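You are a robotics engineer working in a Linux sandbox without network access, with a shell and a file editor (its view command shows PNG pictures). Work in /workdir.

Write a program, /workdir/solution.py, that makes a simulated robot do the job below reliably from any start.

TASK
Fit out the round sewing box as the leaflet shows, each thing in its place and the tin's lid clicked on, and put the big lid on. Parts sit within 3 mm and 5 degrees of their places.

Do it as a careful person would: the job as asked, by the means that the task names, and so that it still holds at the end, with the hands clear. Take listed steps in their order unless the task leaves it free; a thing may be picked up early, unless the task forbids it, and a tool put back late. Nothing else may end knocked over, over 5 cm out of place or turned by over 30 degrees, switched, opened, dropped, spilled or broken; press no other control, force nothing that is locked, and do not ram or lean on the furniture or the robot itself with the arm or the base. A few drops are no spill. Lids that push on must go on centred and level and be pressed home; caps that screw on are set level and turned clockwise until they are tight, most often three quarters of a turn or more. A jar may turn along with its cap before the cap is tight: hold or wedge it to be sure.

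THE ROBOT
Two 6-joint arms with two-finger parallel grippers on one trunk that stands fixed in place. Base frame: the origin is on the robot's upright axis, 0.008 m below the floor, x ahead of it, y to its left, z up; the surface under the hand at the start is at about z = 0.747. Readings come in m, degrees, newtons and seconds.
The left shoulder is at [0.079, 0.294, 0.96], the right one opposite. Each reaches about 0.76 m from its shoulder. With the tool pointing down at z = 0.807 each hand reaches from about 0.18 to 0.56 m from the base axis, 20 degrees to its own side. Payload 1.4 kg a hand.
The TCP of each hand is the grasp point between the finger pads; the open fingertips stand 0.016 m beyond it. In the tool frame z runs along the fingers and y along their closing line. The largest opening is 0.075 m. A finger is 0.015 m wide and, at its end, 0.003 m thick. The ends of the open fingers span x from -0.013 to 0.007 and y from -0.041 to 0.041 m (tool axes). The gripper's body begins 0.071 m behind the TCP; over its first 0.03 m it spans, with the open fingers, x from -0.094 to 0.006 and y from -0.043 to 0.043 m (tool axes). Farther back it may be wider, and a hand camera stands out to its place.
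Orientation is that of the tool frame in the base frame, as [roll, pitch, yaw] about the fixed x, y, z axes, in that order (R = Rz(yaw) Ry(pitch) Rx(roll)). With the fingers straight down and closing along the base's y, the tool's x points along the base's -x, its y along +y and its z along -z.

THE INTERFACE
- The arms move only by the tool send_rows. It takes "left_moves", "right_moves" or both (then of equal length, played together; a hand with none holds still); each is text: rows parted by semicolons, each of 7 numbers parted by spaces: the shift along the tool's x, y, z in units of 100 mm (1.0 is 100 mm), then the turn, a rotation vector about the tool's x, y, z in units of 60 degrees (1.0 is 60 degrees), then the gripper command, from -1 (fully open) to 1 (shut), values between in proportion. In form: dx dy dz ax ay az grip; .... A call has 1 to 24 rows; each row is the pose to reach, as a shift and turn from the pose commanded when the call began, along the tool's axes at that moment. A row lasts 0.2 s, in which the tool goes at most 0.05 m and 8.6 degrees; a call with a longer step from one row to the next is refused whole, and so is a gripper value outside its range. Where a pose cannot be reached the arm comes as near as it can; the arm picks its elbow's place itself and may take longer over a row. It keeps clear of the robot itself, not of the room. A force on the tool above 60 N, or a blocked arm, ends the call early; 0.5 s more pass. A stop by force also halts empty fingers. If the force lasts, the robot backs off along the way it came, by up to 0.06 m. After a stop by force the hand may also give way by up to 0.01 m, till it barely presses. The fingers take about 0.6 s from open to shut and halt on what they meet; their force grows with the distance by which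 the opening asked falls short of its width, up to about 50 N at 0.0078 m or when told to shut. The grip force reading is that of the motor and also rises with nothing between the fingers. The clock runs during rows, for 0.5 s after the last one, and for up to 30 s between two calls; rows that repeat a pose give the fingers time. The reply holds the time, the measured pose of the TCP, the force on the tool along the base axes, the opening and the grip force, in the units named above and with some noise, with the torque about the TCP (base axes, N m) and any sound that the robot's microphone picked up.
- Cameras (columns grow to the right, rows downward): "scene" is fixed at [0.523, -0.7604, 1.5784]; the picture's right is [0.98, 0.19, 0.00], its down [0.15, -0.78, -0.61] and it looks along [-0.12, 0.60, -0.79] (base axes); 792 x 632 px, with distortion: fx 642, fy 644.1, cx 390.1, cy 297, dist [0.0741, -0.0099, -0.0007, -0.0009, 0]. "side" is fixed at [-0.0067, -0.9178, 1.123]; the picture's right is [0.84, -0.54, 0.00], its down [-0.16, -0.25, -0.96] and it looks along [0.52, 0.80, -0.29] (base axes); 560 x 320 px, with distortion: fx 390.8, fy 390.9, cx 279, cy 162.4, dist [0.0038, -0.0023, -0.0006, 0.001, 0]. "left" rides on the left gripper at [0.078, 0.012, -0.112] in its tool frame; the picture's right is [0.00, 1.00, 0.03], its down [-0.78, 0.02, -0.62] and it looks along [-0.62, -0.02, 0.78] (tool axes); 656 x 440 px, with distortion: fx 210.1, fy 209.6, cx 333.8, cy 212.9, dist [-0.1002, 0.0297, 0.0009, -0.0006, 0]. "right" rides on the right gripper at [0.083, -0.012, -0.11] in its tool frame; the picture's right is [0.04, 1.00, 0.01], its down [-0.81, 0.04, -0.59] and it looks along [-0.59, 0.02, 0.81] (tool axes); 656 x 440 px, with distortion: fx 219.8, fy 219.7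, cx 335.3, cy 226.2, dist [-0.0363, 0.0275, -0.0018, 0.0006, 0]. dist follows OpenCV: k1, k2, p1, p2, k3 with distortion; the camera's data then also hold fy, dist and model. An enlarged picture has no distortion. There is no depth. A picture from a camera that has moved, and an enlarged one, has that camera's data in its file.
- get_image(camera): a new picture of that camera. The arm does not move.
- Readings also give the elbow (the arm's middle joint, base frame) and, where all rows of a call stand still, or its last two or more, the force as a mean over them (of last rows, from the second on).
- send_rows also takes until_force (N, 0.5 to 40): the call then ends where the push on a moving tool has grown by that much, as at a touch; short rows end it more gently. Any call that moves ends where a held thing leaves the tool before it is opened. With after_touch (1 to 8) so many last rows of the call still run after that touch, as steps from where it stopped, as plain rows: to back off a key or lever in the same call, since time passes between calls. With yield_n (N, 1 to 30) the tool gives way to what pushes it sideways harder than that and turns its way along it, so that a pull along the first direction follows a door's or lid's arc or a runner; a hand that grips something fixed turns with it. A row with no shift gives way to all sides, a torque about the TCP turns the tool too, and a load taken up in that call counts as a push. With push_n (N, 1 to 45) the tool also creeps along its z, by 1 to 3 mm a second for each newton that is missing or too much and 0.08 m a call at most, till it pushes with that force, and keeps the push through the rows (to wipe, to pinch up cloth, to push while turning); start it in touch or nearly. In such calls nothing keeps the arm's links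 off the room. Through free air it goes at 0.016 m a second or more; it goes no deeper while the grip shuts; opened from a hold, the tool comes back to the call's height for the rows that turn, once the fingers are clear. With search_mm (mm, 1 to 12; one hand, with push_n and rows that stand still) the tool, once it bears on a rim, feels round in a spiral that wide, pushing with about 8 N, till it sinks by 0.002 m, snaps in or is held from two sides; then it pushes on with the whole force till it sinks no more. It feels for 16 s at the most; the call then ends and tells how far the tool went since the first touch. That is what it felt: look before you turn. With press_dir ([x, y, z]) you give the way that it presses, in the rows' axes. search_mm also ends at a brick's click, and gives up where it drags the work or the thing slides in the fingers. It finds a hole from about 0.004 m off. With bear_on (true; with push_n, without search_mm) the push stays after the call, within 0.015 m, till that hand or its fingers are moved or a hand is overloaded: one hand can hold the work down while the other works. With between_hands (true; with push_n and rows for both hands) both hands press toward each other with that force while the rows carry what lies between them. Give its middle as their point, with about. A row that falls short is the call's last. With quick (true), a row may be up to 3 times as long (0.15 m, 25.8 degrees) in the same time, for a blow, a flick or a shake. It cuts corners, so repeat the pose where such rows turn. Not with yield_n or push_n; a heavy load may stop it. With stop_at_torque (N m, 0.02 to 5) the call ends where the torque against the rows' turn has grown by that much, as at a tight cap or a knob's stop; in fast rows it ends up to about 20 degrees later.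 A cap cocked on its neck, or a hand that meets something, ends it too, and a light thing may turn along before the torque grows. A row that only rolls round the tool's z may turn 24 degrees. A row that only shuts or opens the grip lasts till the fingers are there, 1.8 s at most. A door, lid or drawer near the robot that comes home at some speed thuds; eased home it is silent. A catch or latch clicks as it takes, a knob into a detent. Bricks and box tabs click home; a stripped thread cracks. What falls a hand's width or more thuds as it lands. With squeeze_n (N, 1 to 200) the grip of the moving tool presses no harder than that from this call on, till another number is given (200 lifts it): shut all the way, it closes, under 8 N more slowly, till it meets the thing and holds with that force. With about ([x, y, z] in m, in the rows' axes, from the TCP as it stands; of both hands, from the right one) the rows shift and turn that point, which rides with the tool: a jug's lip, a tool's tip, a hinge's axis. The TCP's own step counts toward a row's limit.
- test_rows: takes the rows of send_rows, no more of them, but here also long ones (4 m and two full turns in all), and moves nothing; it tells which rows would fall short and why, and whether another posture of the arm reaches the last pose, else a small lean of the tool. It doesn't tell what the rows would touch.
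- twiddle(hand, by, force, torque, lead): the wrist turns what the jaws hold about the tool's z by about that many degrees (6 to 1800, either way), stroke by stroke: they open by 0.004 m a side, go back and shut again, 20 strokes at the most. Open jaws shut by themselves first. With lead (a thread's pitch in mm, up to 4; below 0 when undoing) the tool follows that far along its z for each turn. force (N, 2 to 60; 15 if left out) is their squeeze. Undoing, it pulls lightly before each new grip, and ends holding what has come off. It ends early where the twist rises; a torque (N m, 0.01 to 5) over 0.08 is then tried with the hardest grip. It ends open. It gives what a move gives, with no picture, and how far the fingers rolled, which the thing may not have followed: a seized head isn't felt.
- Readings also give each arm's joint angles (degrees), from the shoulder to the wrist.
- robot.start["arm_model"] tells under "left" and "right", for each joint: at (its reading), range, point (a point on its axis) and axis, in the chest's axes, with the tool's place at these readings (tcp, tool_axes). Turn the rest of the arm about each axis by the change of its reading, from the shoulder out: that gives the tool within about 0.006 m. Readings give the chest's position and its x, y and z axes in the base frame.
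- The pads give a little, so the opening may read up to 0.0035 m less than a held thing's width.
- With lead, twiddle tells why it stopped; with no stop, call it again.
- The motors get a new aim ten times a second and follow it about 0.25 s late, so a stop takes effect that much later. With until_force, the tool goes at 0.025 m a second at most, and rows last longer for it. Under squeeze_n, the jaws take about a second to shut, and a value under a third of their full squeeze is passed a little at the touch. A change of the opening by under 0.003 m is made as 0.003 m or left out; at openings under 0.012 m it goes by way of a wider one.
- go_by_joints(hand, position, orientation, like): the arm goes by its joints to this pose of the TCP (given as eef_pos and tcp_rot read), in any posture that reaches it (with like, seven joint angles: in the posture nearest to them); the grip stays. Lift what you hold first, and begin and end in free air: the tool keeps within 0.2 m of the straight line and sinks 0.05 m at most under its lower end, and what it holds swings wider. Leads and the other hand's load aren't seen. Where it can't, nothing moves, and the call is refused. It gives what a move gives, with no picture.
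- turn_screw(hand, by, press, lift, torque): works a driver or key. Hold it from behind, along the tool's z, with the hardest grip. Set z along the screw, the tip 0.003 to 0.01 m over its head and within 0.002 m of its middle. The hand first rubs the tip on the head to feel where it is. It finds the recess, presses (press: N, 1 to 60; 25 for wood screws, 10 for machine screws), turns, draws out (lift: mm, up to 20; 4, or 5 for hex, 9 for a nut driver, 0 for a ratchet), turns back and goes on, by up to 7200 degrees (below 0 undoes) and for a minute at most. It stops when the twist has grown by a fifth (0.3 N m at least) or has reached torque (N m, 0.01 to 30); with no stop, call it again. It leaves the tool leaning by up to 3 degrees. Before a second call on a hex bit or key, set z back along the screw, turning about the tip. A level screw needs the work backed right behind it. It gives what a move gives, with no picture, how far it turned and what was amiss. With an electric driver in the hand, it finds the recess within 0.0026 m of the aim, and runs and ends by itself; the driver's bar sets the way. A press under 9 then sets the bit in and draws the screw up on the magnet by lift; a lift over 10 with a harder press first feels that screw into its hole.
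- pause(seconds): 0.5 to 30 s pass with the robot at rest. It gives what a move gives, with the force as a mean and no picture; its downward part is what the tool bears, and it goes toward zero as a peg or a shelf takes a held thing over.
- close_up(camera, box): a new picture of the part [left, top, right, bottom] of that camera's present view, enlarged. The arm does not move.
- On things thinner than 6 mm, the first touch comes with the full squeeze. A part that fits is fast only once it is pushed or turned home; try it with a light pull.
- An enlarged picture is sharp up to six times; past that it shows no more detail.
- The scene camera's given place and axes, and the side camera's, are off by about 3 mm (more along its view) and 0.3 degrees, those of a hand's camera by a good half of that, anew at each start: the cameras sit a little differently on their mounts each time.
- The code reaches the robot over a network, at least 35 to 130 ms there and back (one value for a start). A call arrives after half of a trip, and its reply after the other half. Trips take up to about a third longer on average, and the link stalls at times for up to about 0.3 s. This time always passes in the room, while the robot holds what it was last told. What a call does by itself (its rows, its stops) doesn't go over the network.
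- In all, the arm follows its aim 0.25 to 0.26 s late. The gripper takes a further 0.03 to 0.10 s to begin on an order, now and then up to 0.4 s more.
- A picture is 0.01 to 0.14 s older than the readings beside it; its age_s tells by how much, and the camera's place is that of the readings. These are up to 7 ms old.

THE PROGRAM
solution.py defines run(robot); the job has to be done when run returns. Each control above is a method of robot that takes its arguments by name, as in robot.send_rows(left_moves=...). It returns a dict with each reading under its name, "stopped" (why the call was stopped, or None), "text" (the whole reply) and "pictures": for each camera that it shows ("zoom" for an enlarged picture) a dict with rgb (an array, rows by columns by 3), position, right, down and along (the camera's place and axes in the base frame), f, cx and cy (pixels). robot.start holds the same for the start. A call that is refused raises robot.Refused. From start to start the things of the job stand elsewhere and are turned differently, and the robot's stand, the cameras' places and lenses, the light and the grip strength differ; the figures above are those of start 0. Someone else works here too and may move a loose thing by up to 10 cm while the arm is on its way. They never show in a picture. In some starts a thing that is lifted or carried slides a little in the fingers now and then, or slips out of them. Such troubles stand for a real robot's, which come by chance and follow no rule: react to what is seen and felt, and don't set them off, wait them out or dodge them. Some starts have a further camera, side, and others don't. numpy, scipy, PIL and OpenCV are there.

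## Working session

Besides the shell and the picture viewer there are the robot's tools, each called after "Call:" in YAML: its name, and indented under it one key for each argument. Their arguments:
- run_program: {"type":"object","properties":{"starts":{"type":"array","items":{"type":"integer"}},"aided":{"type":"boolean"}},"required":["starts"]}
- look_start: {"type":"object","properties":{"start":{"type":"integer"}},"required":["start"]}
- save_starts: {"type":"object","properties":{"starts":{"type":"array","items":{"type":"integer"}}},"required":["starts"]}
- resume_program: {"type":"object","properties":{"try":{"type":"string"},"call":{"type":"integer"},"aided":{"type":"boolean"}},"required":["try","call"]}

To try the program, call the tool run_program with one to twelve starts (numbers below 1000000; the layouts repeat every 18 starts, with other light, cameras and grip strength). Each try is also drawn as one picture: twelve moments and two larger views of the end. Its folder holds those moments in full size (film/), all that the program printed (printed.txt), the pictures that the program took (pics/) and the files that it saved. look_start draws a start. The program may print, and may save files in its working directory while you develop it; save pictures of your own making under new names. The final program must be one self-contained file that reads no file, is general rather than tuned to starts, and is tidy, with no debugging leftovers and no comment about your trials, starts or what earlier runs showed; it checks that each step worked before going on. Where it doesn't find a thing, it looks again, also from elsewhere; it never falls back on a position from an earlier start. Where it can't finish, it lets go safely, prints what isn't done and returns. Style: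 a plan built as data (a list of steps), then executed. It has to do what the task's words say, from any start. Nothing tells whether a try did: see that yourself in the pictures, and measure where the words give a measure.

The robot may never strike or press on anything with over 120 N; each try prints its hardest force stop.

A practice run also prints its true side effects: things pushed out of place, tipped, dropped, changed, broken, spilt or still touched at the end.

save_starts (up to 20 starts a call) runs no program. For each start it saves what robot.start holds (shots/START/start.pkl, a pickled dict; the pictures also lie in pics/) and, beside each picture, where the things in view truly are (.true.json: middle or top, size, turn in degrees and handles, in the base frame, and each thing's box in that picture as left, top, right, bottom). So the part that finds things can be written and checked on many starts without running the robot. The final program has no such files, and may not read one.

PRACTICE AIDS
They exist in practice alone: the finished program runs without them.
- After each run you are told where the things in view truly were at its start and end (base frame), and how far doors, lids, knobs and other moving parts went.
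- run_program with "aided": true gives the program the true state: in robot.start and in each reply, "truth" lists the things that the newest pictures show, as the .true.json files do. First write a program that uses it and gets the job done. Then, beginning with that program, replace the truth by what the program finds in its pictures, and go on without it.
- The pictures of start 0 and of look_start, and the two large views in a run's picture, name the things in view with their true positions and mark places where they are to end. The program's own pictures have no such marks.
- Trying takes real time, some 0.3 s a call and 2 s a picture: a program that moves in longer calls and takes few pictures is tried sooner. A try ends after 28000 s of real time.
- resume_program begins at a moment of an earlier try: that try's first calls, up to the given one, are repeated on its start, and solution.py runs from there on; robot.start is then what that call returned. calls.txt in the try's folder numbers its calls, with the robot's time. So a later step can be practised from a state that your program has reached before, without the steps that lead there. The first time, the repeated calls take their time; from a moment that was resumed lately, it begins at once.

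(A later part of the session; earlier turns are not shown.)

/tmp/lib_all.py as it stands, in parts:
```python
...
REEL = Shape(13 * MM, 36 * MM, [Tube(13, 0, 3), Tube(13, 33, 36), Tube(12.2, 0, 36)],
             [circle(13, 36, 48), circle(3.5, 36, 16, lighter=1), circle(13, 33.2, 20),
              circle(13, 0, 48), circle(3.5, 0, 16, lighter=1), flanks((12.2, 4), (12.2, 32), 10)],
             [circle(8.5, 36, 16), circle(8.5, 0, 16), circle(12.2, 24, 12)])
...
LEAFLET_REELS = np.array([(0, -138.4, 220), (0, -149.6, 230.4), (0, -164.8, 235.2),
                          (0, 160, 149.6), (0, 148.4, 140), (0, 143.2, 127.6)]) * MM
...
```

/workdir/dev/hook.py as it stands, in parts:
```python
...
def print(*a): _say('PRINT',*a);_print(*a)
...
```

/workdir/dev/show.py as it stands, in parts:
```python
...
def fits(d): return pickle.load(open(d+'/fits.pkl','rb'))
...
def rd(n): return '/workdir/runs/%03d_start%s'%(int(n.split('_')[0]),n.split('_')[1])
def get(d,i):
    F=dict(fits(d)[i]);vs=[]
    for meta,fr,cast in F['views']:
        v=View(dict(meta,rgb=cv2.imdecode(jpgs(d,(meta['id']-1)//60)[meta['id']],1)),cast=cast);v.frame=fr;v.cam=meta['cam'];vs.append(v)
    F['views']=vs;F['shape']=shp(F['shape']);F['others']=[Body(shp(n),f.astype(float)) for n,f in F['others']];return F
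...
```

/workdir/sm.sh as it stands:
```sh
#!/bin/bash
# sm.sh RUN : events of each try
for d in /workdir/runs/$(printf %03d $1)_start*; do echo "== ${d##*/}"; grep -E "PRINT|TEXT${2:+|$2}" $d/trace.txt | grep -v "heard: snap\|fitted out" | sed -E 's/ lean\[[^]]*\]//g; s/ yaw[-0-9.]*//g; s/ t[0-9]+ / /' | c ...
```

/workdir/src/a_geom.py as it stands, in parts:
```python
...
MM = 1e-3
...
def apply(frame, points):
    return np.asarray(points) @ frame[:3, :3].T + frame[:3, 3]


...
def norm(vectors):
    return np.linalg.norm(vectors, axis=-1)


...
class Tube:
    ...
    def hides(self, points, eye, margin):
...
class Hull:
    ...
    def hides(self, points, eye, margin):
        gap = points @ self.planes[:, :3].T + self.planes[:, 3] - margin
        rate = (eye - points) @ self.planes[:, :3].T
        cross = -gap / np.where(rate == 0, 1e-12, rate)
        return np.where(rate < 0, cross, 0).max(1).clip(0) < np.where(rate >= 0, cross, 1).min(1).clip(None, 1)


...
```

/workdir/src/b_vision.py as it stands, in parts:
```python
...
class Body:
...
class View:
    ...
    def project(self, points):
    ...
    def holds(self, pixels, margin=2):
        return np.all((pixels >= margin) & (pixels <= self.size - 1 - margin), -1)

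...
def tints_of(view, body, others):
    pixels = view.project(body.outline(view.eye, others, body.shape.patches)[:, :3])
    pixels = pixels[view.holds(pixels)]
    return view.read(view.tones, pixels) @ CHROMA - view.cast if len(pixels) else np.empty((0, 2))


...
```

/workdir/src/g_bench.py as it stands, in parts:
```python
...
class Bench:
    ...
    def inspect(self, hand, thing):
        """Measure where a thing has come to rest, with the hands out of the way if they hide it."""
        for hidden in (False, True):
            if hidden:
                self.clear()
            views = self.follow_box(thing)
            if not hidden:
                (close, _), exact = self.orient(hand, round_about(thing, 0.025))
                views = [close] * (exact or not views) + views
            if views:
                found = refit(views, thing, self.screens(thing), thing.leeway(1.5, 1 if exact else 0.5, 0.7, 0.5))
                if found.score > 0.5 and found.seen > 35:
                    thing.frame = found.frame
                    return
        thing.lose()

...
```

```bash
cd /workdir && sed -i 's/views = \[close\] \* (exact or not views) + views/views = [close] + views if exact or not views else views/' src/g_bench.py && ./sm.sh 10 "SPOT|PLAN"; grep -v "spot\|^c[0-9]* t[0-9]* M" runs/010_start6/trace.txt | cut -c1-150; grep -B4 slipped runs/010_start11/trace.txt | cut -c1-150
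```

```text
== 010_start11
c8 SPOT cream divider 4 14.2s [33.9 393.8 -0.2] 
c30 PLAN cream divider left cost 0.2 tilt 14 from [33.9 393.8 -0.2] to [0.0 0.0 6.0] 46
c43 TEXT ['stopped in row 7 (left hand): the held thing left the tool; the commanded pose is now the measured one'] {}
c44 PRINT cream divider into its guides: the cream divider slipped out of the fingers
c48 SPOT cream divider 1 3.8s [35.0 394.6 -0.3] TRUE[34 395 0] tilt 0
c48 PLAN cream divider left cost 0.2 tilt 14 from [35.0 394.6 -0.3] to [0.0 0.0 6.0] 46
c61 TEXT ['stopped in row 6 (left hand): the held thing left the tool; the commanded pose is now the measured one'] {}
c62 PRINT cream divider into its guides: the cream divider slipped out of the fingers
c66 SPOT cream divider 1 4.1s [35.7 393.1 -0.5] TRUE[35 393 0] tilt 0
c66 PLAN cream divider left cost 0.2 tilt 14 from [35.7 393.1 -0.5] to [0.0 0.0 6.0] 46
c123 PRINT Traceback (most recent call last):
== 010_start12
c8 SPOT cream divider 4 12.1s [25.3 389.8 -1.2] 
c8 SPOT yellow reel 4 27.3s [-134.8 6.4 13.2] 
c29 PLAN cream divider left cost 0.4 tilt 27 from [25.3 389.8 -1.2] to [0.0 0.0 6.0] 46
c88 PRINT Traceback (most recent call last):
== 010_start13
c8 SPOT cream divider 4 12.6s [25.3 389.9 -0.9] 
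c31 PLAN cream divider left cost 1.2 tilt 38 from [25.3 389.9 -0.9] to [0.0 0.0 6.0] 46
c111 PRINT Traceback (most recent call last):
== 010_start15
c8 SPOT cream divider 4 12.3s [25.4 389.9 -0.7] 
c29 PLAN cream divider left cost 0.9 tilt 38 from [25.4 389.9 -0.7] to [0.0 0.0 6.0] 46
c101 PRINT Traceback (most recent call last):
== 010_start17
c8 SPOT cream divider 4 11.7s [25.3 344.7 -1.1] 
c31 PLAN cream divider left cost 0.3 tilt 14 from [25.3 344.7 -1.1] to [0.0 0.0 6.0] 46
c94 PRINT Traceback (most recent call last):
== 010_start26
c8 SPOT cream divider 4 10.0s [25.0 345.0 -0.4] 
c29 PLAN cream divider left cost 0.2 tilt 14 from [25.0 345.0 -0.4] to [-15.0 245.0 0.0] 0
c69 PRINT Traceback (most recent call last):
== 010_start6
c8 SPOT cream divider 4 10.8s [25.6 345.2 0.3] 
c45 PRINT Stopped: the leaflet can't be read
c45 PRINT Not done: everything
== 010_start9
c8 SPOT cream divider 4 12.6s [25.3 389.9 -0.8] 
c31 PLAN cream divider left cost 0.4 tilt 20 from [25.3 389.9 -0.8] to [0.0 0.0 6.0] 46
c100 PRINT Traceback (most recent call last):
c8 t9 SPOT cream divider 4 10.8s [25.6 345.2 0.3] lean[0.0 0.0] yaw-0.0 
c11 t39 F148 employ ('finger_edges', 0.0751) 0.84/78 [-69.3 -42.8 200.1] lean[12.7 7.7] yaw-148.5 d[-1.4 0.0 0.5] 
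c12 t39 F149 o:employ BOX 0.76/591 corr [1.1 -2.2 1.7 3.2 -2.3 -4.1]
c14 t40 F150 o:employ BOX 0.78/443 corr [-0.0 -0.2 -3.0 0.0 -0.1 0.0]
c16 t43 F151 o:employ BOX 0.76/584 corr [-1.6 -0.5 0.3 -0.2 0.2 0.1]
c21 t57 F152 employ ('finger_edges', 0.0751) 0.90/78 [-63.9 49.7 199.5] lean[11.5 -9.4] yaw141.6 d[-1.1 1.0 -0.8] 
c22 t57 F153 o:employ BOX 0.82/577 corr [5.5 4.7 -5.4 2.0 3.6 -0.6]
c24 t58 F154 o:employ BOX 0.82/488 corr [2.4 0.2 1.9 0.1 0.1 0.2]
c26 t60 F155 o:employ BOX 0.81/565 corr [0.4 -0.1 -4.7 0.3 0.3 -0.1]
c28 t60 F156 read_leaflet LEAFLET 0.89/182 [264.4 36.6 -8.1] lean[28.1 -5.1] yaw-10.3 d[-0.3 -0.0 -0.2] 
c29 t60 F157 read_leaflet LEAFLET 0.89/182 [264.4 36.6 -8.1] lean[28.1 -5.1] yaw-10.3 d[-0.3 -0.0 -0.2] 
c32 t65 F158 read_leaflet LEAFLET 0.89/201 [267.4 42.3 -6.1] lean[27.9 -4.8] yaw-9.8 d[2.5 5.8 1.8] 
c33 t65 F159 read_leaflet LEAFLET 0.89/201 [267.4 42.3 -6.1] lean[27.9 -4.8] yaw-9.8 d[2.5 5.8 1.8] 
c35 t69 F160 read_leaflet LEAFLET 0.88/166 [269.8 41.0 -8.7] lean[27.4 -5.1] yaw-10.3 d[4.9 4.6 -0.8] 
c36 t69 F161 read_leaflet LEAFLET 0.88/166 [269.8 41.1 -8.7] lean[27.4 -5.1] yaw-10.3 d[4.9 4.6 -0.8] 
c41 t83 F162 read_leaflet LEAFLET 0.92/202 [266.6 38.6 -9.0] lean[28.1 -5.4] yaw-10.2 d[1.8 2.0 -1.1] 
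c42 t83 F163 read_leaflet LEAFLET 0.92/202 [266.6 38.6 -9.0] lean[28.1 -5.4] yaw-10.2 d[1.8 2.0 -1.1] 
c44 t86 F164 read_leaflet LEAFLET 0.86/205 [265.8 36.7 -8.4] lean[28.0 -5.3] yaw-10.4 d[1.1 0.1 -0.5] 
c45 t86 F165 read_leaflet LEAFLET 0.86/205 [265.8 36.7 -8.4] lean[28.0 -5.3] yaw-10.4 d[1.1 0.1 -0.6] 
c45 t86 PRINT Stopped: the leaflet can't be read
c45 t86 PRINT Not done: everything
c42 t76 F171 sight cream divider 0.85/56 [31.4 393.9 -1.3] lean[0.0 0.0] yaw15.8 d[-0.4 -0.2 -1.0] TRUE[33 396 0] tilt 1
c43 t78 TEXT ['stopped in row 7 (left hand): the held thing left the tool; the commanded pose is now the measured one'] {}
c43 t78 M l lift<carry lag [0.0 0.1 -17.1] F [0 -1 -3] w0.0 g39 q3=122 load [31.3 394.1 72.9] lean[0.0 0.0] yaw16.0 
c44 t79 M l lift<carry lag [0.0 -0.1 -0.2] F [2 -0 0] w0.0 g40 q3=122 load [31.2 394.0 72.7] lean[0.1 0.0] yaw16.0 
c44 t79 PRINT cream divider into its guides: the cream divider slipped out of the fingers
--
c60 t99 F190 sight cream divider 0.90/58 [32.5 393.1 -0.5] lean[0.0 0.0] yaw15.3 d[-0.4 -0.2 -0.1] TRUE[34 395 0] tilt 1
c61 t101 TEXT ['stopped in row 6 (left hand): the held thing left the tool; the commanded pose is now the measured one'] {}
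c61 t101 M l lift<carry lag [0.6 0.1 -29.5] F [1 0 -2] w0.0 g36 q3=124 load [33.0 393.3 60.6] lean[0.0 0.0] yaw15.4 
c62 t102 M l lift<carry lag [-0.2 -0.2 0.0] F [0 -0 -0] w0.0 g36 q3=124 load [32.7 393.1 60.5] lean[0.1 0.0] yaw15.4 
c62 t102 PRINT cream divider into its guides: the cream divider slipped out of the fingers
```

```bash
cd /workdir && ls runs/010_start6/pics | head -80 | tr '\n' ' '; grep -n "def sheet" -A14 dev/util.py
```

```text
000_left.json 000_left.png 000_right.json 000_right.png 000_scene.json 000_scene.png 000_side.json 000_side.png 004_scene.json 004_scene.png 005_zoom.json 005_zoom.png 006_zoom.json 006_zoom.png 007_zoom.json 007_zoom.png 008_zoom.json 008_zoom.png 009_zoom.json 009_zoom.png 013_zoom.json 013_zoom.png 014_right.json 014_right.png 016_right.json 016_right.png 018_right.json 018_right.png 025_zoom.json 025_zoom.png 026_left.json 026_left.png 028_left.json 028_left.png 031_left.json 031_left.png 032_scene.json 032_scene.png 033_zoom.json 033_zoom.png 034_zoom.json 034_zoom.png 035_zoom.json 035_zoom.png 037_zoom.json 037_zoom.png 038_zoom.json 038_zoom.png 041_zoom.json 041_zoom.png 042_zoom.json 042_zoom.png 049_zoom.json 049_zoom.png 050_zoom.json 050_zoom.png 052_zoom.json 052_zoom.png 053_zoom.json 053_zoom.png 7:def sheet(ims,name,cols=3,w=660,labels=None):
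8-    out=[]
9-    h=int(w*0.72)
10-    for i,im in enumerate(ims):
11-        s=min(w/im.shape[1],h/im.shape[0])
12-        a=cv2.resize(im,None,fx=s,fy=s,interpolation=cv2.INTER_AREA if s<1 else cv2.INTER_CUBIC)[:h,:w]
13-        c=np.zeros((h,w,3),np.uint8);c[:a.shape[0],:a.shape[1]]=a
14-        if labels: cv2.putText(c,str(labels[i]),(4,14),0,0.5,(255,255,0),1)
15-        out.append(c)
16-    while len(out)%cols: out.append(np.zeros_like(out[0]))
17-    cv2.imwrite('/workdir/v/'+name+'.png',np.vstack([np.hstack(out[i:i+cols]) for i in range(0,len(out),cols)])[:,:,::-1])
18-def lib(*parts):
19-    import types,sys
20-    m=types.ModuleType('lib');sys.modules['lib']=m
21-    fs=sorted(glob.glob('/workdir/src/*.py'))
```

```bash
cd /workdir && ./py - <<'E'
from show import *
d=rd('10_6')
for i in (156,158,162):
    F=get(d,i);v=F['views'][0]
    pts=apply(F['frame'],LEAFLET_REELS)
    print(v.holds(v.project(pts),4),[(fits(d)[i]['others'][k][0],b.frame[:3,3].round(3)) for k,b in enumerate(F['others']) if b.hides(pts,v.eye,3*MM).any()])
E
./py show.py 10_6 156 158 162 3x560; grep -n "spot" runs/010_start6/trace.txt | awk '$NF!=""' | cut -c1-120 | grep -v cream | head -50
```

```text
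[ True False False  True  True  True] []
[ True  True  True  True  True  True] [(('camera_shape', array([[-0.09237694, -0.78386425, -0.61402226,  0.07625039],
       [ 0.99513404, -0.09390526, -0.02983355,  0.01149863],
       [-0.03427446, -0.61379038,  0.78872468, -0.10687081],
       [ 0.        ,  0.        ,  0.        ,  1.        ]])), array([0.508, 0.092, 1.006]))]
[ True  True  True  True  True  True] [(('camera_shape', array([[ 0.08094411, -0.83714617, -0.54095688,  0.08127108],
       [ 0.99654855,  0.078     ,  0.02840769, -0.00858396],
       [ 0.01841325, -0.54138923,  0.84057044, -0.11354284],
       [ 0.        ,  0.        ,  0.        ,  1.        ]])), array([ 0.505, -0.111,  1.006]))]
3:c8 t9 F0 spot BIG_LID 0.94/288 [62.0 -266.8 1.8] lean[0.0 0.0] yaw-1.9 d[2.5 1.6 1.8] 
4:c8 t9 F1 spot BIG_LID 0.94/288 [62.1 -266.6 2.0] lean[0.0 0.0] yaw-1.9 d[-9.9 -1.4 2.0] 
5:c8 t9 F2 spot BIG_LID 0.94/288 [62.1 -266.4 2.2] lean[0.0 0.0] yaw-1.9 d[2.9 -11.1 2.2] 
6:c8 t9 F3 spot BIG_LID 0.94/247 [61.9 -266.9 1.7] lean[0.0 0.0] yaw-1.9 d[-0.3 -0.5 1.7] 
7:c8 t9 F4 spot BIG_LID 0.94/247 [61.6 -267.7 1.0] lean[0.0 0.0] yaw-1.9 d[1.9 11.3 1.0] 
8:c8 t9 F5 spot BIG_LID 0.94/247 [62.2 -266.1 2.3] lean[0.0 0.0] yaw-1.9 d[-2.5 -12.1 2.3] 
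9:c8 t9 F6 spot BIG_LID 0.32/50 [68.2 -196.4 -0.7] lean[0.0 0.0] yaw-1.9 d[3.5 1.7 -0.7] 
10:c8 t9 F7 spot BIG_LID 0.29/47 [74.2 -196.9 -0.5] lean[0.0 0.0] yaw-1.9 d[-2.6 3.2 -0.5] 
11:c8 t9 F8 spot BIG_LID 0.31/65 [70.0 -190.6 0.9] lean[0.0 0.0] yaw-1.9 d[-0.7 -3.1 0.9] 
12:c8 t9 F9 spot BIG_LID 0.13/226 [-55.3 436.8 -0.6] lean[0.0 0.0] yaw-1.9 d[4.4 0.2 -0.6] 
13:c8 t9 F10 spot BIG_LID 0.17/194 [-110.2 180.9 0.3] lean[0.0 0.0] yaw-1.9 d[1.3 -1.9 0.3] 
14:c8 t9 F11 spot BIG_LID 0.15/192 [85.4 441.6 -0.1] lean[0.0 0.0] yaw-1.9 d[-1.3 3.5 -0.1] 
15:c8 t9 F12 spot TEAL_DIVIDER 0.33/69 [33.4 393.3 -0.2] lean[0.0 0.0] yaw33.2 d[3.1 -2.1 -0.2] 
16:c8 t9 F13 spot TEAL_DIVIDER 0.41/74 [2.6 393.0 0.5] lean[0.0 0.0] yaw-49.8 d[0.2 -4.1 0.5] 
17:c8 t9 F14 spot TEAL_DIVIDER 0.36/74 [14.2 392.9 0.0] lean[0.0 0.0] yaw35.7 d[-2.2 2.8 0.0] 
18:c8 t9 F15 spot TEAL_DIVIDER 0.89/136 [22.4 405.0 -1.8] lean[0.0 0.0] yaw-1.2 d[0.8 -2.3 -1.8] 
19:c8 t9 F16 spot TEAL_DIVIDER 0.88/136 [23.2 405.4 -0.6] lean[0.0 0.0] yaw-1.2 d[-9.0 -3.1 -0.6] 
20:c8 t9 F17 spot TEAL_DIVIDER 0.90/136 [21.8 404.6 -2.7] lean[0.0 0.0] yaw-1.2 d[10.8 -1.3 -2.7] 
21:c8 t9 F18 spot CREAM_DIVIDER 0.40/123 [84.4 -380.9 0.3] lean[0.0 0.0] yaw-0.0 d[-4.0 -1.1 0.3] 
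22:c8 t9 F19 spot CREAM_DIVIDER 0.55/136 [197.8 -270.0 -1.7] lean[0.0 0.0] yaw-90.0 d[4.2 3.8 -1.7] 
23:c8 t9 F20 spot CREAM_DIVIDER 0.52/136 [197.9 -280.8 -1.4] lean[0.0 0.0] yaw-90.0 d[6.1 3.8 -1.4] 
24:c8 t9 F21 spot CREAM_DIVIDER 0.36/97 [-144.9 -38.3 -0.5] lean[0.0 0.0] yaw-90.0 d[-0.3 1.9 -0.5] 
25:c8 t9 F22 spot CREAM_DIVIDER 0.32/127 [-144.6 -119.5 -0.1] lean[0.0 0.0] yaw-90.0 d[0.2 0.7 -0.1] 
26:c8 t9 F23 spot CREAM_DIVIDER 0.30/131 [-144.6 -68.5 -0.1] lean[0.0 0.0] yaw-90.0 d[0.3 -0.1 -0.1] 
27:c8 t9 F24 spot CREAM_DIVIDER 0.91/90 [25.6 345.2 0.3] lean[0.0 0.0] yaw-0.0 d[-0.6 -0.8 0.3] 
28:c8 t9 F25 spot CREAM_DIVIDER 0.76/96 [42.9 345.0 -0.1] lean[0.0 0.0] yaw-0.0 d[0.2 -0.8 -0.1] 
29:c8 t9 F26 spot CREAM_DIVIDER 0.70/91 [5.1 344.9 -0.2] lean[0.0 0.0] yaw-0.0 d[0.6 -0.5 -0.2] 
30:c8 t9 F27 spot CREAM_DIVIDER 0.87/133 [24.6 344.4 -1.4] lean[0.0 0.0] yaw0.0 d[0.2 0.4 -1.4] 
31:c8 t9 F28 spot CREAM_DIVIDER 0.63/131 [37.5 345.1 0.2] lean[0.0 0.0] yaw0.0 d[-3.2 -1.1 0.2] 
32:c8 t9 F29 spot CREAM_DIVIDER 0.65/122 [-2.6 345.3 0.6] lean[0.0 0.0] yaw0.0 d[-5.0 -1.3 0.6] 
34:c8 t9 F30 spot TIN 0.43/24 [-32.1 -109.9 0.5] lean[0.0 0.0] yaw-1.9 d[-1.6 -0.9 0.5] 
35:c8 t9 F31 spot TIN 0.28/126 [167.5 -182.2 -0.7] lean[0.0 0.0] yaw-1.9 d[-0.3 1.8 -0.7] 
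36:c8 t9 F32 spot TIN 0.35/23 [-75.4 -84.1 -0.0] lean[0.0 0.0] yaw-1.9 d[-0.5 0.5 -0.0] 
37:c8 t9 F33 spot TIN 0.51/24 [-29.5 -110.9 0.1] lean[0.0 0.0] yaw-1.9 d[0.3 -0.6 0.1] 
38:c8 t9 F34 spot TIN 0.26/92 [6.6 200.8 0.1] lean[0.0 0.0] yaw-1.9 d[-1.1 0.8 0.1] 
39:c8 t9 F35 spot TIN 0.44/39 [-101.7 -34.2 -0.5] lean[0.0 0.0] yaw-1.9 d[5.5 -1.5 -0.5] 
40:c8 t9 F36 spot TIN 0.86/128 [108.7 220.9 -1.3] lean[0.0 0.0] yaw-1.9 d[-0.3 -0.4 -1.3] 
41:c8 t9 F37 spot TIN 0.41/128 [122.9 292.8 0.5] lean[0.0 0.0] yaw-1.9 d[-1.6 -5.6 0.5] 
42:c8 t9 F38 spot TIN 0.55/128 [112.6 226.4 0.4] lean[0.0 0.0] yaw-1.9 d[-2.7 -11.1 0.4] 
43:c8 t9 F39 spot TIN 0.87/128 [108.9 221.1 -0.9] lean[0.0 0.0] yaw-1.9 d[-1.7 -1.4 -0.9] 
44:c8 t9 F40 spot TIN 0.27/98 [110.7 418.7 -0.4] lean[0.0 0.0] yaw-1.9 d[0.2 2.5 -0.4] 
45:c8 t9 F41 spot TIN 0.31/119 [-68.7 305.2 -0.2] lean[0.0 0.0] yaw-1.9 d[3.1 0.7 -0.2] 
46:c8 t9 F42 spot CUSHION 0.34/50 [18.3 -138.2 -1.2] lean[0.0 0.0] yaw-1.9 d[3.0 2.9 -1.2] 
47:c8 t9 F43 spot CUSHION 0.34/61 [-8.5 -151.8 -0.7] lean[0.0 0.0] yaw-1.9 d[-4.5 4.5 -0.7] 
48:c8 t9 F44 spot CUSHION 0.28/120 [172.1 -197.3 -1.2] lean[0.0 0.0] yaw-1.9 d[0.8 4.1 -1.2] 
49:c8 t9 F45 spot CUSHION 0.36/47 [13.1 -139.9 -0.9] lean[0.0 0.0] yaw-1.9 d[1.0 2.7 -0.9] 
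50:c8 t9 F46 spot CUSHION 0.31/123 [171.8 -192.6 1.0] lean[0.0 0.0] yaw-1.9 d[0.6 -3.2 1.0] 
51:c8 t9 F47 spot CUSHION 0.29/118 [173.9 -200.9 -1.1] lean[0.0 0.0] yaw-1.9 d[-0.6 3.7 -1.1] 
52:c8 t9 F48 spot CUSHION 0.88/131 [118.6 291.6 0.2] lean[0.0 0.0] yaw-1.9 d[-0.2 0.4 0.2] 
53:c8 t9 F49 spot CUSHION 0.27/127 [-37.6 278.0 0.0] lean[0.0 0.0] yaw-1.9 d[1.4 0.6 0.0] 
```

View /workdir/v/a.png

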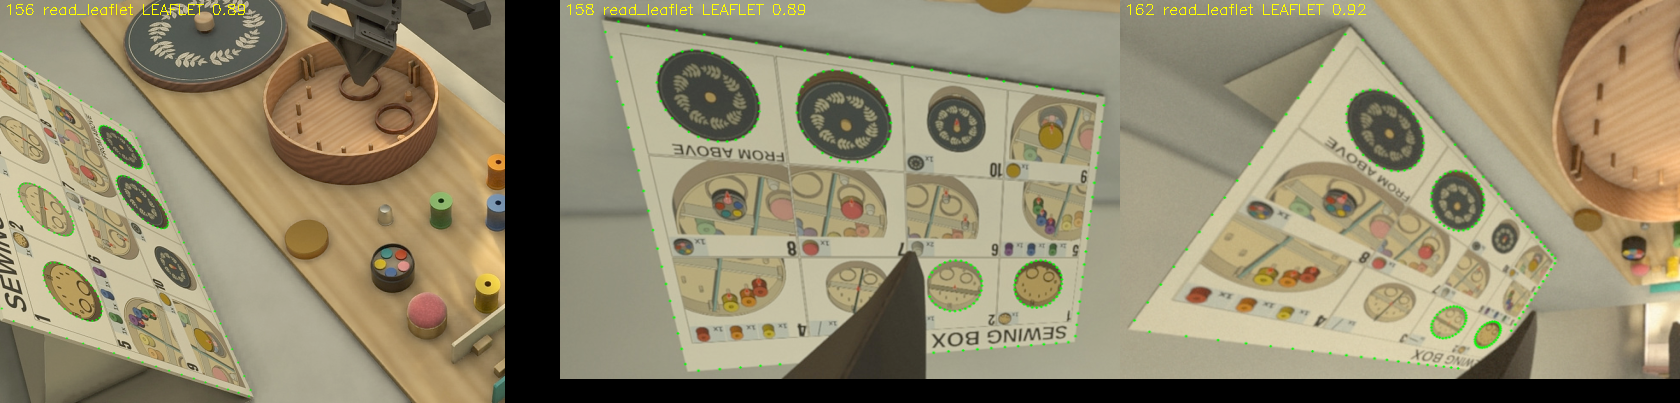

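```bash
cd /workdir && grep "spot.*REEL" runs/010_start12/trace.txt | sed -E 's/ t[0-9]+ / /; s/ d\[.*//' | awk '{split($0,a,"REEL "); split(a[2],b,"/"); if (b[1]>0.6) print}' | cut -c1-110 | head -50; grep ORDER runs/010_start12/trace.txt; grep -E "review|PRINT" runs/010_start12/trace.txt | cut -c1-130 | head -20
```

```text
c8 F69 spot REEL 0.90/117 [-37.9 185.9 -0.2] lean[0.0 0.0] yaw0.3
c8 F70 spot REEL 0.84/117 [-95.6 160.3 -0.0] lean[0.0 0.0] yaw0.3
c8 F72 spot REEL 0.91/117 [-37.9 186.0 -0.0] lean[0.0 0.0] yaw0.3
c8 F73 spot REEL 0.85/117 [-95.6 160.3 -0.1] lean[0.0 0.0] yaw0.3
c8 F81 spot REEL 0.89/117 [-91.2 201.2 -0.1] lean[0.0 0.0] yaw0.3
c8 F82 spot REEL 0.84/117 [-95.6 160.3 -0.0] lean[0.0 0.0] yaw0.3
c8 F84 spot REEL 0.87/117 [-91.2 201.2 -0.2] lean[0.0 0.0] yaw0.3
c8 F85 spot REEL 0.85/117 [-95.6 160.3 -0.1] lean[0.0 0.0] yaw0.3
c8 F93 spot REEL 0.91/115 [-49.8 257.6 -0.1] lean[0.0 0.0] yaw0.3
c8 F96 spot REEL 0.92/115 [-49.7 257.7 -0.1] lean[0.0 0.0] yaw0.3
c8 F111 spot REEL 0.91/115 [-49.8 257.6 -0.1] lean[0.0 0.0] yaw0.3
c8 F112 spot P REEL 0.91/115 [-49.6 256.8 -2.1] lean[-0.0 -0.1] yaw-0.7
c8 F117 spot REEL 0.92/115 [-49.7 257.7 -0.1] lean[0.0 0.0] yaw0.3
c8 F118 spot P REEL 0.92/115 [-49.5 256.5 -2.9] lean[0.0 -0.1] yaw1.5
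c8 F125 spot REEL 0.70/15 [-88.9 -326.7 12.5] lean[-0.6 57.3] yaw90.6
c8 F127 spot REEL 0.65/22 [-89.5 -291.7 12.3] lean[-1.3 -57.3] yaw-91.3
c8 F131 spot REEL 0.71/82 [-134.8 6.4 13.2] lean[57.3 -0.2] yaw-0.2
c8 F133 spot REEL 0.69/90 [-134.9 -47.6 12.7] lean[57.3 -0.0] yaw-0.0
c8 F145 spot REEL 0.62/122 [-101.4 420.8 13.1] lean[-57.3 0.1] yaw179.9
c8 F146 spot P REEL 0.62/122 [-101.4 426.3 33.4] lean[-57.3 -0.0] yaw80.4
c8 F147 spot REEL 0.91/115 [-49.8 257.6 -0.1] lean[0.0 0.0] yaw0.3
c8 F150 spot REEL 0.92/115 [-49.7 257.7 -0.1] lean[0.0 0.0] yaw0.3
c8 F159 spot REEL 0.91/103 [-88.9 281.2 -0.2] lean[0.0 0.0] yaw0.3
c8 F162 spot REEL 0.92/116 [-88.9 281.3 -0.2] lean[0.0 0.0] yaw0.3
c8 F165 spot REEL 0.96/65 [20.9 315.4 -0.1] lean[0.0 0.0] yaw0.3
c8 F167 spot REEL 0.92/115 [21.0 315.4 -0.2] lean[0.0 0.0] yaw0.3
c29 t65 ORDER ['red reel', 'orange reel', 'yellow reel', 'purple reel', 'blue reel', 'green reel'] [('big lid', '[-91.1 -264.7 1.9]'), ('teal divider', '[32.6 360.2 -0.6]'), ('cream divider', '[25.3 389.8 -1.2]'), ('tin', '[109.2 186.5 -1.2]'), ('pincushion', '[124.3 267.1 0.5]'), ('tin lid', '[125.1 125.7 1.5]'), ('red reel', '[-37.9 186.0 -0.0]'), ('yellow reel', '[-91.2 201.2 -0.1]'), ('orange reel', '[-134.8 6.4 13.2]'), ('green reel', '[-49.7 257.7 -0.1]'), ('blue reel', '[-88.9 281.3 -0.2]'), ('purple reel', '[20.9 315.4 -0.1]'), ('thimble', '[148.3 33.0 0.0]'), ('thimble', '[8.8 161.3 -0.1]')]
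c32 t71 F203 o:review BOX 0.84/93 corr [1.5 0.4 2.0 -0.4 0.2 -0.3]
c33 t71 F204 review teal divider 0.89/108 [33.1 358.8 0.1] lean[0.0 0.0] yaw-0.1 d[0.5 -1.4 0.7] TRUE[31 360 0] tilt 0
c33 t71 F205 review cream divider 0.88/126 [25.8 388.3 -0.5] lean[0.0 0.0] yaw-0.1 d[0.5 -1.4 0.7] TRUE[24 390 0] tilt 0
c33 t71 F206 review pincushion 0.85/120 [125.6 265.7 0.5] lean[0.0 0.0] yaw0.3 d[1.2 -1.4 0.0] TRUE[123 268 0] tilt 0
c33 t71 F207 review red reel 0.00/0 [-37.9 186.0 -0.0] lean[0.0 0.0] yaw0.3 d[0.0 0.0 0.0] TRUE[-39 186 0] tilt 0
c33 t71 F208 review red reel 0.93/77 [-37.3 184.5 0.2] lean[0.0 0.0] yaw0.3 d[0.6 -1.5 0.2] TRUE[-39 186 0] tilt 0
c33 t71 F209 review yellow reel 0.00/0 [-91.2 201.2 -0.1] lean[0.0 0.0] yaw0.3 d[0.0 0.0 0.0] TRUE[-92 201 0] tilt 0
c33 t71 F210 review yellow reel 0.00/0 [-91.2 201.2 -0.1] lean[0.0 0.0] yaw0.3 d[0.0 0.0 0.0] TRUE[-92 201 0] tilt 0
c33 t71 F211 review yellow reel 0.00/0 [-91.2 201.2 -0.1] lean[0.0 0.0] yaw0.3 d[0.0 0.0 0.0] TRUE[-92 201 0] tilt 0
c33 t71 F212 review green reel 0.95/32 [-48.7 256.0 0.2] lean[0.0 0.0] yaw0.3 d[1.0 -1.7 0.3] TRUE[-50 258 0] tilt 0
c33 t71 F213 review green reel 0.91/111 [-48.7 255.7 -0.1] lean[0.0 0.0] yaw0.3 d[1.0 -2.0 0.0] TRUE[-50 258 0] tilt 0
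c33 t71 F214 review blue reel 0.00/0 [-88.9 281.3 -0.2] lean[0.0 0.0] yaw0.3 d[0.0 0.0 0.0] TRUE[-89 281 0] tilt 0
c33 t71 F215 review blue reel 0.91/57 [-88.0 279.4 0.2] lean[0.0 0.0] yaw0.3 d[0.9 -1.9 0.4] TRUE[-89 281 0] tilt 0
c33 t71 F216 review blue reel 0.00/0 [-88.9 281.3 -0.2] lean[0.0 0.0] yaw0.3 d[0.0 0.0 0.0] TRUE[-89 281 0] tilt 0
c33 t71 F217 review purple reel 0.93/117 [22.1 313.9 0.1] lean[0.0 0.0] yaw0.3 d[1.2 -1.6 0.2] TRUE[20 315 0] tilt 0
c88 t118 PRINT Traceback (most recent call last):
```

```bash
cd /workdir && ./py show.py 10_12 82 131 2x700; ./py - <<'E'
from show import *
d=rd('10_12')
for i in (69,82,81,93,159,165,131):
    F=get(d,i);v=F['views'][0];t=np.median(tints_of(v,Body(REEL,F['frame']),[]),0);print(i,round(np.degrees(np.arctan2(t[1],t[0]))),norm(t).round(2))
E
```

```text
69 -5 0.47
82 26 0.51
81 47 0.49
93 111 0.22
159 -148 0.35
165 -90 0.25
131 33 0.23
```

View /workdir/v/a.png

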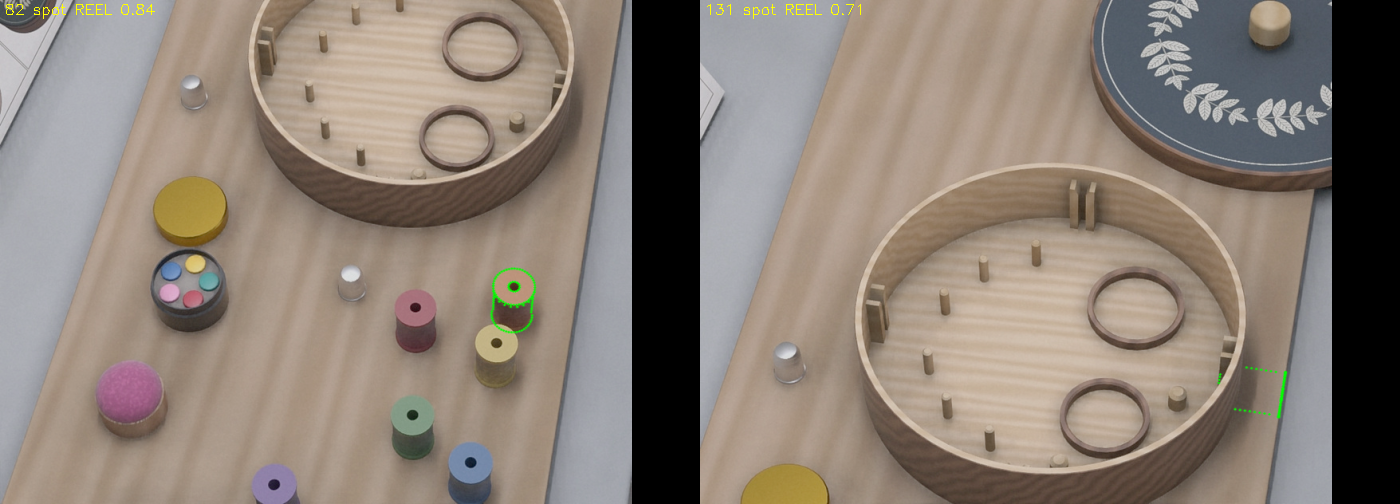

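```bash
cd /workdir && cat > dev/t1.py <<'E'
from show import *
import glob,collections
for d in sorted(glob.glob('/workdir/runs/009*')+glob.glob('/workdir/runs/010*')):
    try: FF=fits(d)
    except: continue
    acc=collections.defaultdict(list)
    for i,f in enumerate(FF):
        if f['who'] in('review',) and 'reel' in f['name'] and f['score']>.8:
            cam=f['views'][0][0]['cam'][0]
            if len(acc[cam,f['name'][0]])>=1: continue
            f['others']=[]
            F=get(d,i);t=tints_of(F['views'][0],Body(REEL,F['frame']),[])
            if len(t)>12: acc[cam,f['name'][0]].append(np.median(t,0))
    for cam in 'sl':
        print(d[-11:],cam,' '.join('%s%4d/%.2f'%(c,np.degrees(np.arctan2(*acc[cam,c][0][::-1])),norm(acc[cam,c][0])) if acc[cam,c] else ' '*10 for c in 'roygbp'))
E
./py t1.py
```

```text
009_start11 s                                  g 109/0.35 b-126/0.11 p -86/0.39
009_start11 l r  -5/0.62 o  31/0.64 y  50/0.68 g 117/0.26            p -91/0.37
009_start13 s            o  32/0.70                                            
009_start13 l r  11/0.75 o  38/0.79 y  55/0.77 g 117/0.36 b-144/0.53           
/009_start2 s                                  g 105/0.31 b-150/0.50 p -91/0.36
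/009_start2 l r  -5/0.58 o  27/0.62 y  48/0.62 g 112/0.32 b-150/0.46 p -93/0.31
009_start26 s                                  g 109/0.30                      
009_start26 l r -10/0.61 o  26/0.63 y  48/0.66 g 115/0.29 b-152/0.52 p -94/0.36
/009_start3 s                       y  59/0.58            b-143/0.50           
/009_start3 l r   3/0.75 o  38/0.80 y  63/0.62 g 106/0.36 b-145/0.57 p -76/0.39
/009_start4 s                       y  45/0.55 g 110/0.28            p -88/0.36
/009_start4 l r  -4/0.59 o  32/0.60            g 117/0.30 b-148/0.52 p -90/0.39
/009_start5 s                                                        p -85/0.45
/009_start5 l r  -1/0.76 o  37/0.76 y  55/0.76 g 110/0.36 b-150/0.59 p -83/0.43
/009_start7 s            o  38/0.80                       b-141/0.51 p -79/0.31
/009_start7 l r  12/0.82 o  38/0.91 y  54/0.98 g 115/0.37 b-145/0.57 p -83/0.41
/009_start9 s            o  35/0.82            g 123/0.36 b-143/0.53 p -82/0.45
/009_start9 l r  12/0.75 o  40/0.91 y  57/0.84 g 139/0.35 b-141/0.62 p -86/0.44
010_start11 s                                                                  
010_start11 l            o  38/0.72 y  55/0.80 g 125/0.35            p -99/0.41
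010_start12 s                                                                  
010_start12 l r  -5/0.55                       g 112/0.26            p -87/0.35
010_start13 s                                                                  
010_start13 l r  10/0.75            y  54/0.81 g 113/0.37                      
010_start15 s                                                                  
010_start15 l r  14/0.64 o  36/0.73 y  52/0.67 g 114/0.26 b-144/0.44           
010_start17 s                                                                  
010_start17 l r  -7/0.75 o  30/0.99 y  48/0.89 g  99/0.52                      
010_start26 s                                                        p  31/0.21
010_start26 l r -12/0.64 o  24/0.65 y  46/0.69 g 108/0.30 b-151/0.52 p -89/0.38
/010_start6 s                                                                  
/010_start6 l                                                                  
/010_start9 s                                                                  
/010_start9 l r  12/0.75            y  57/0.83 g 155/0.37            p -95/0.63
```

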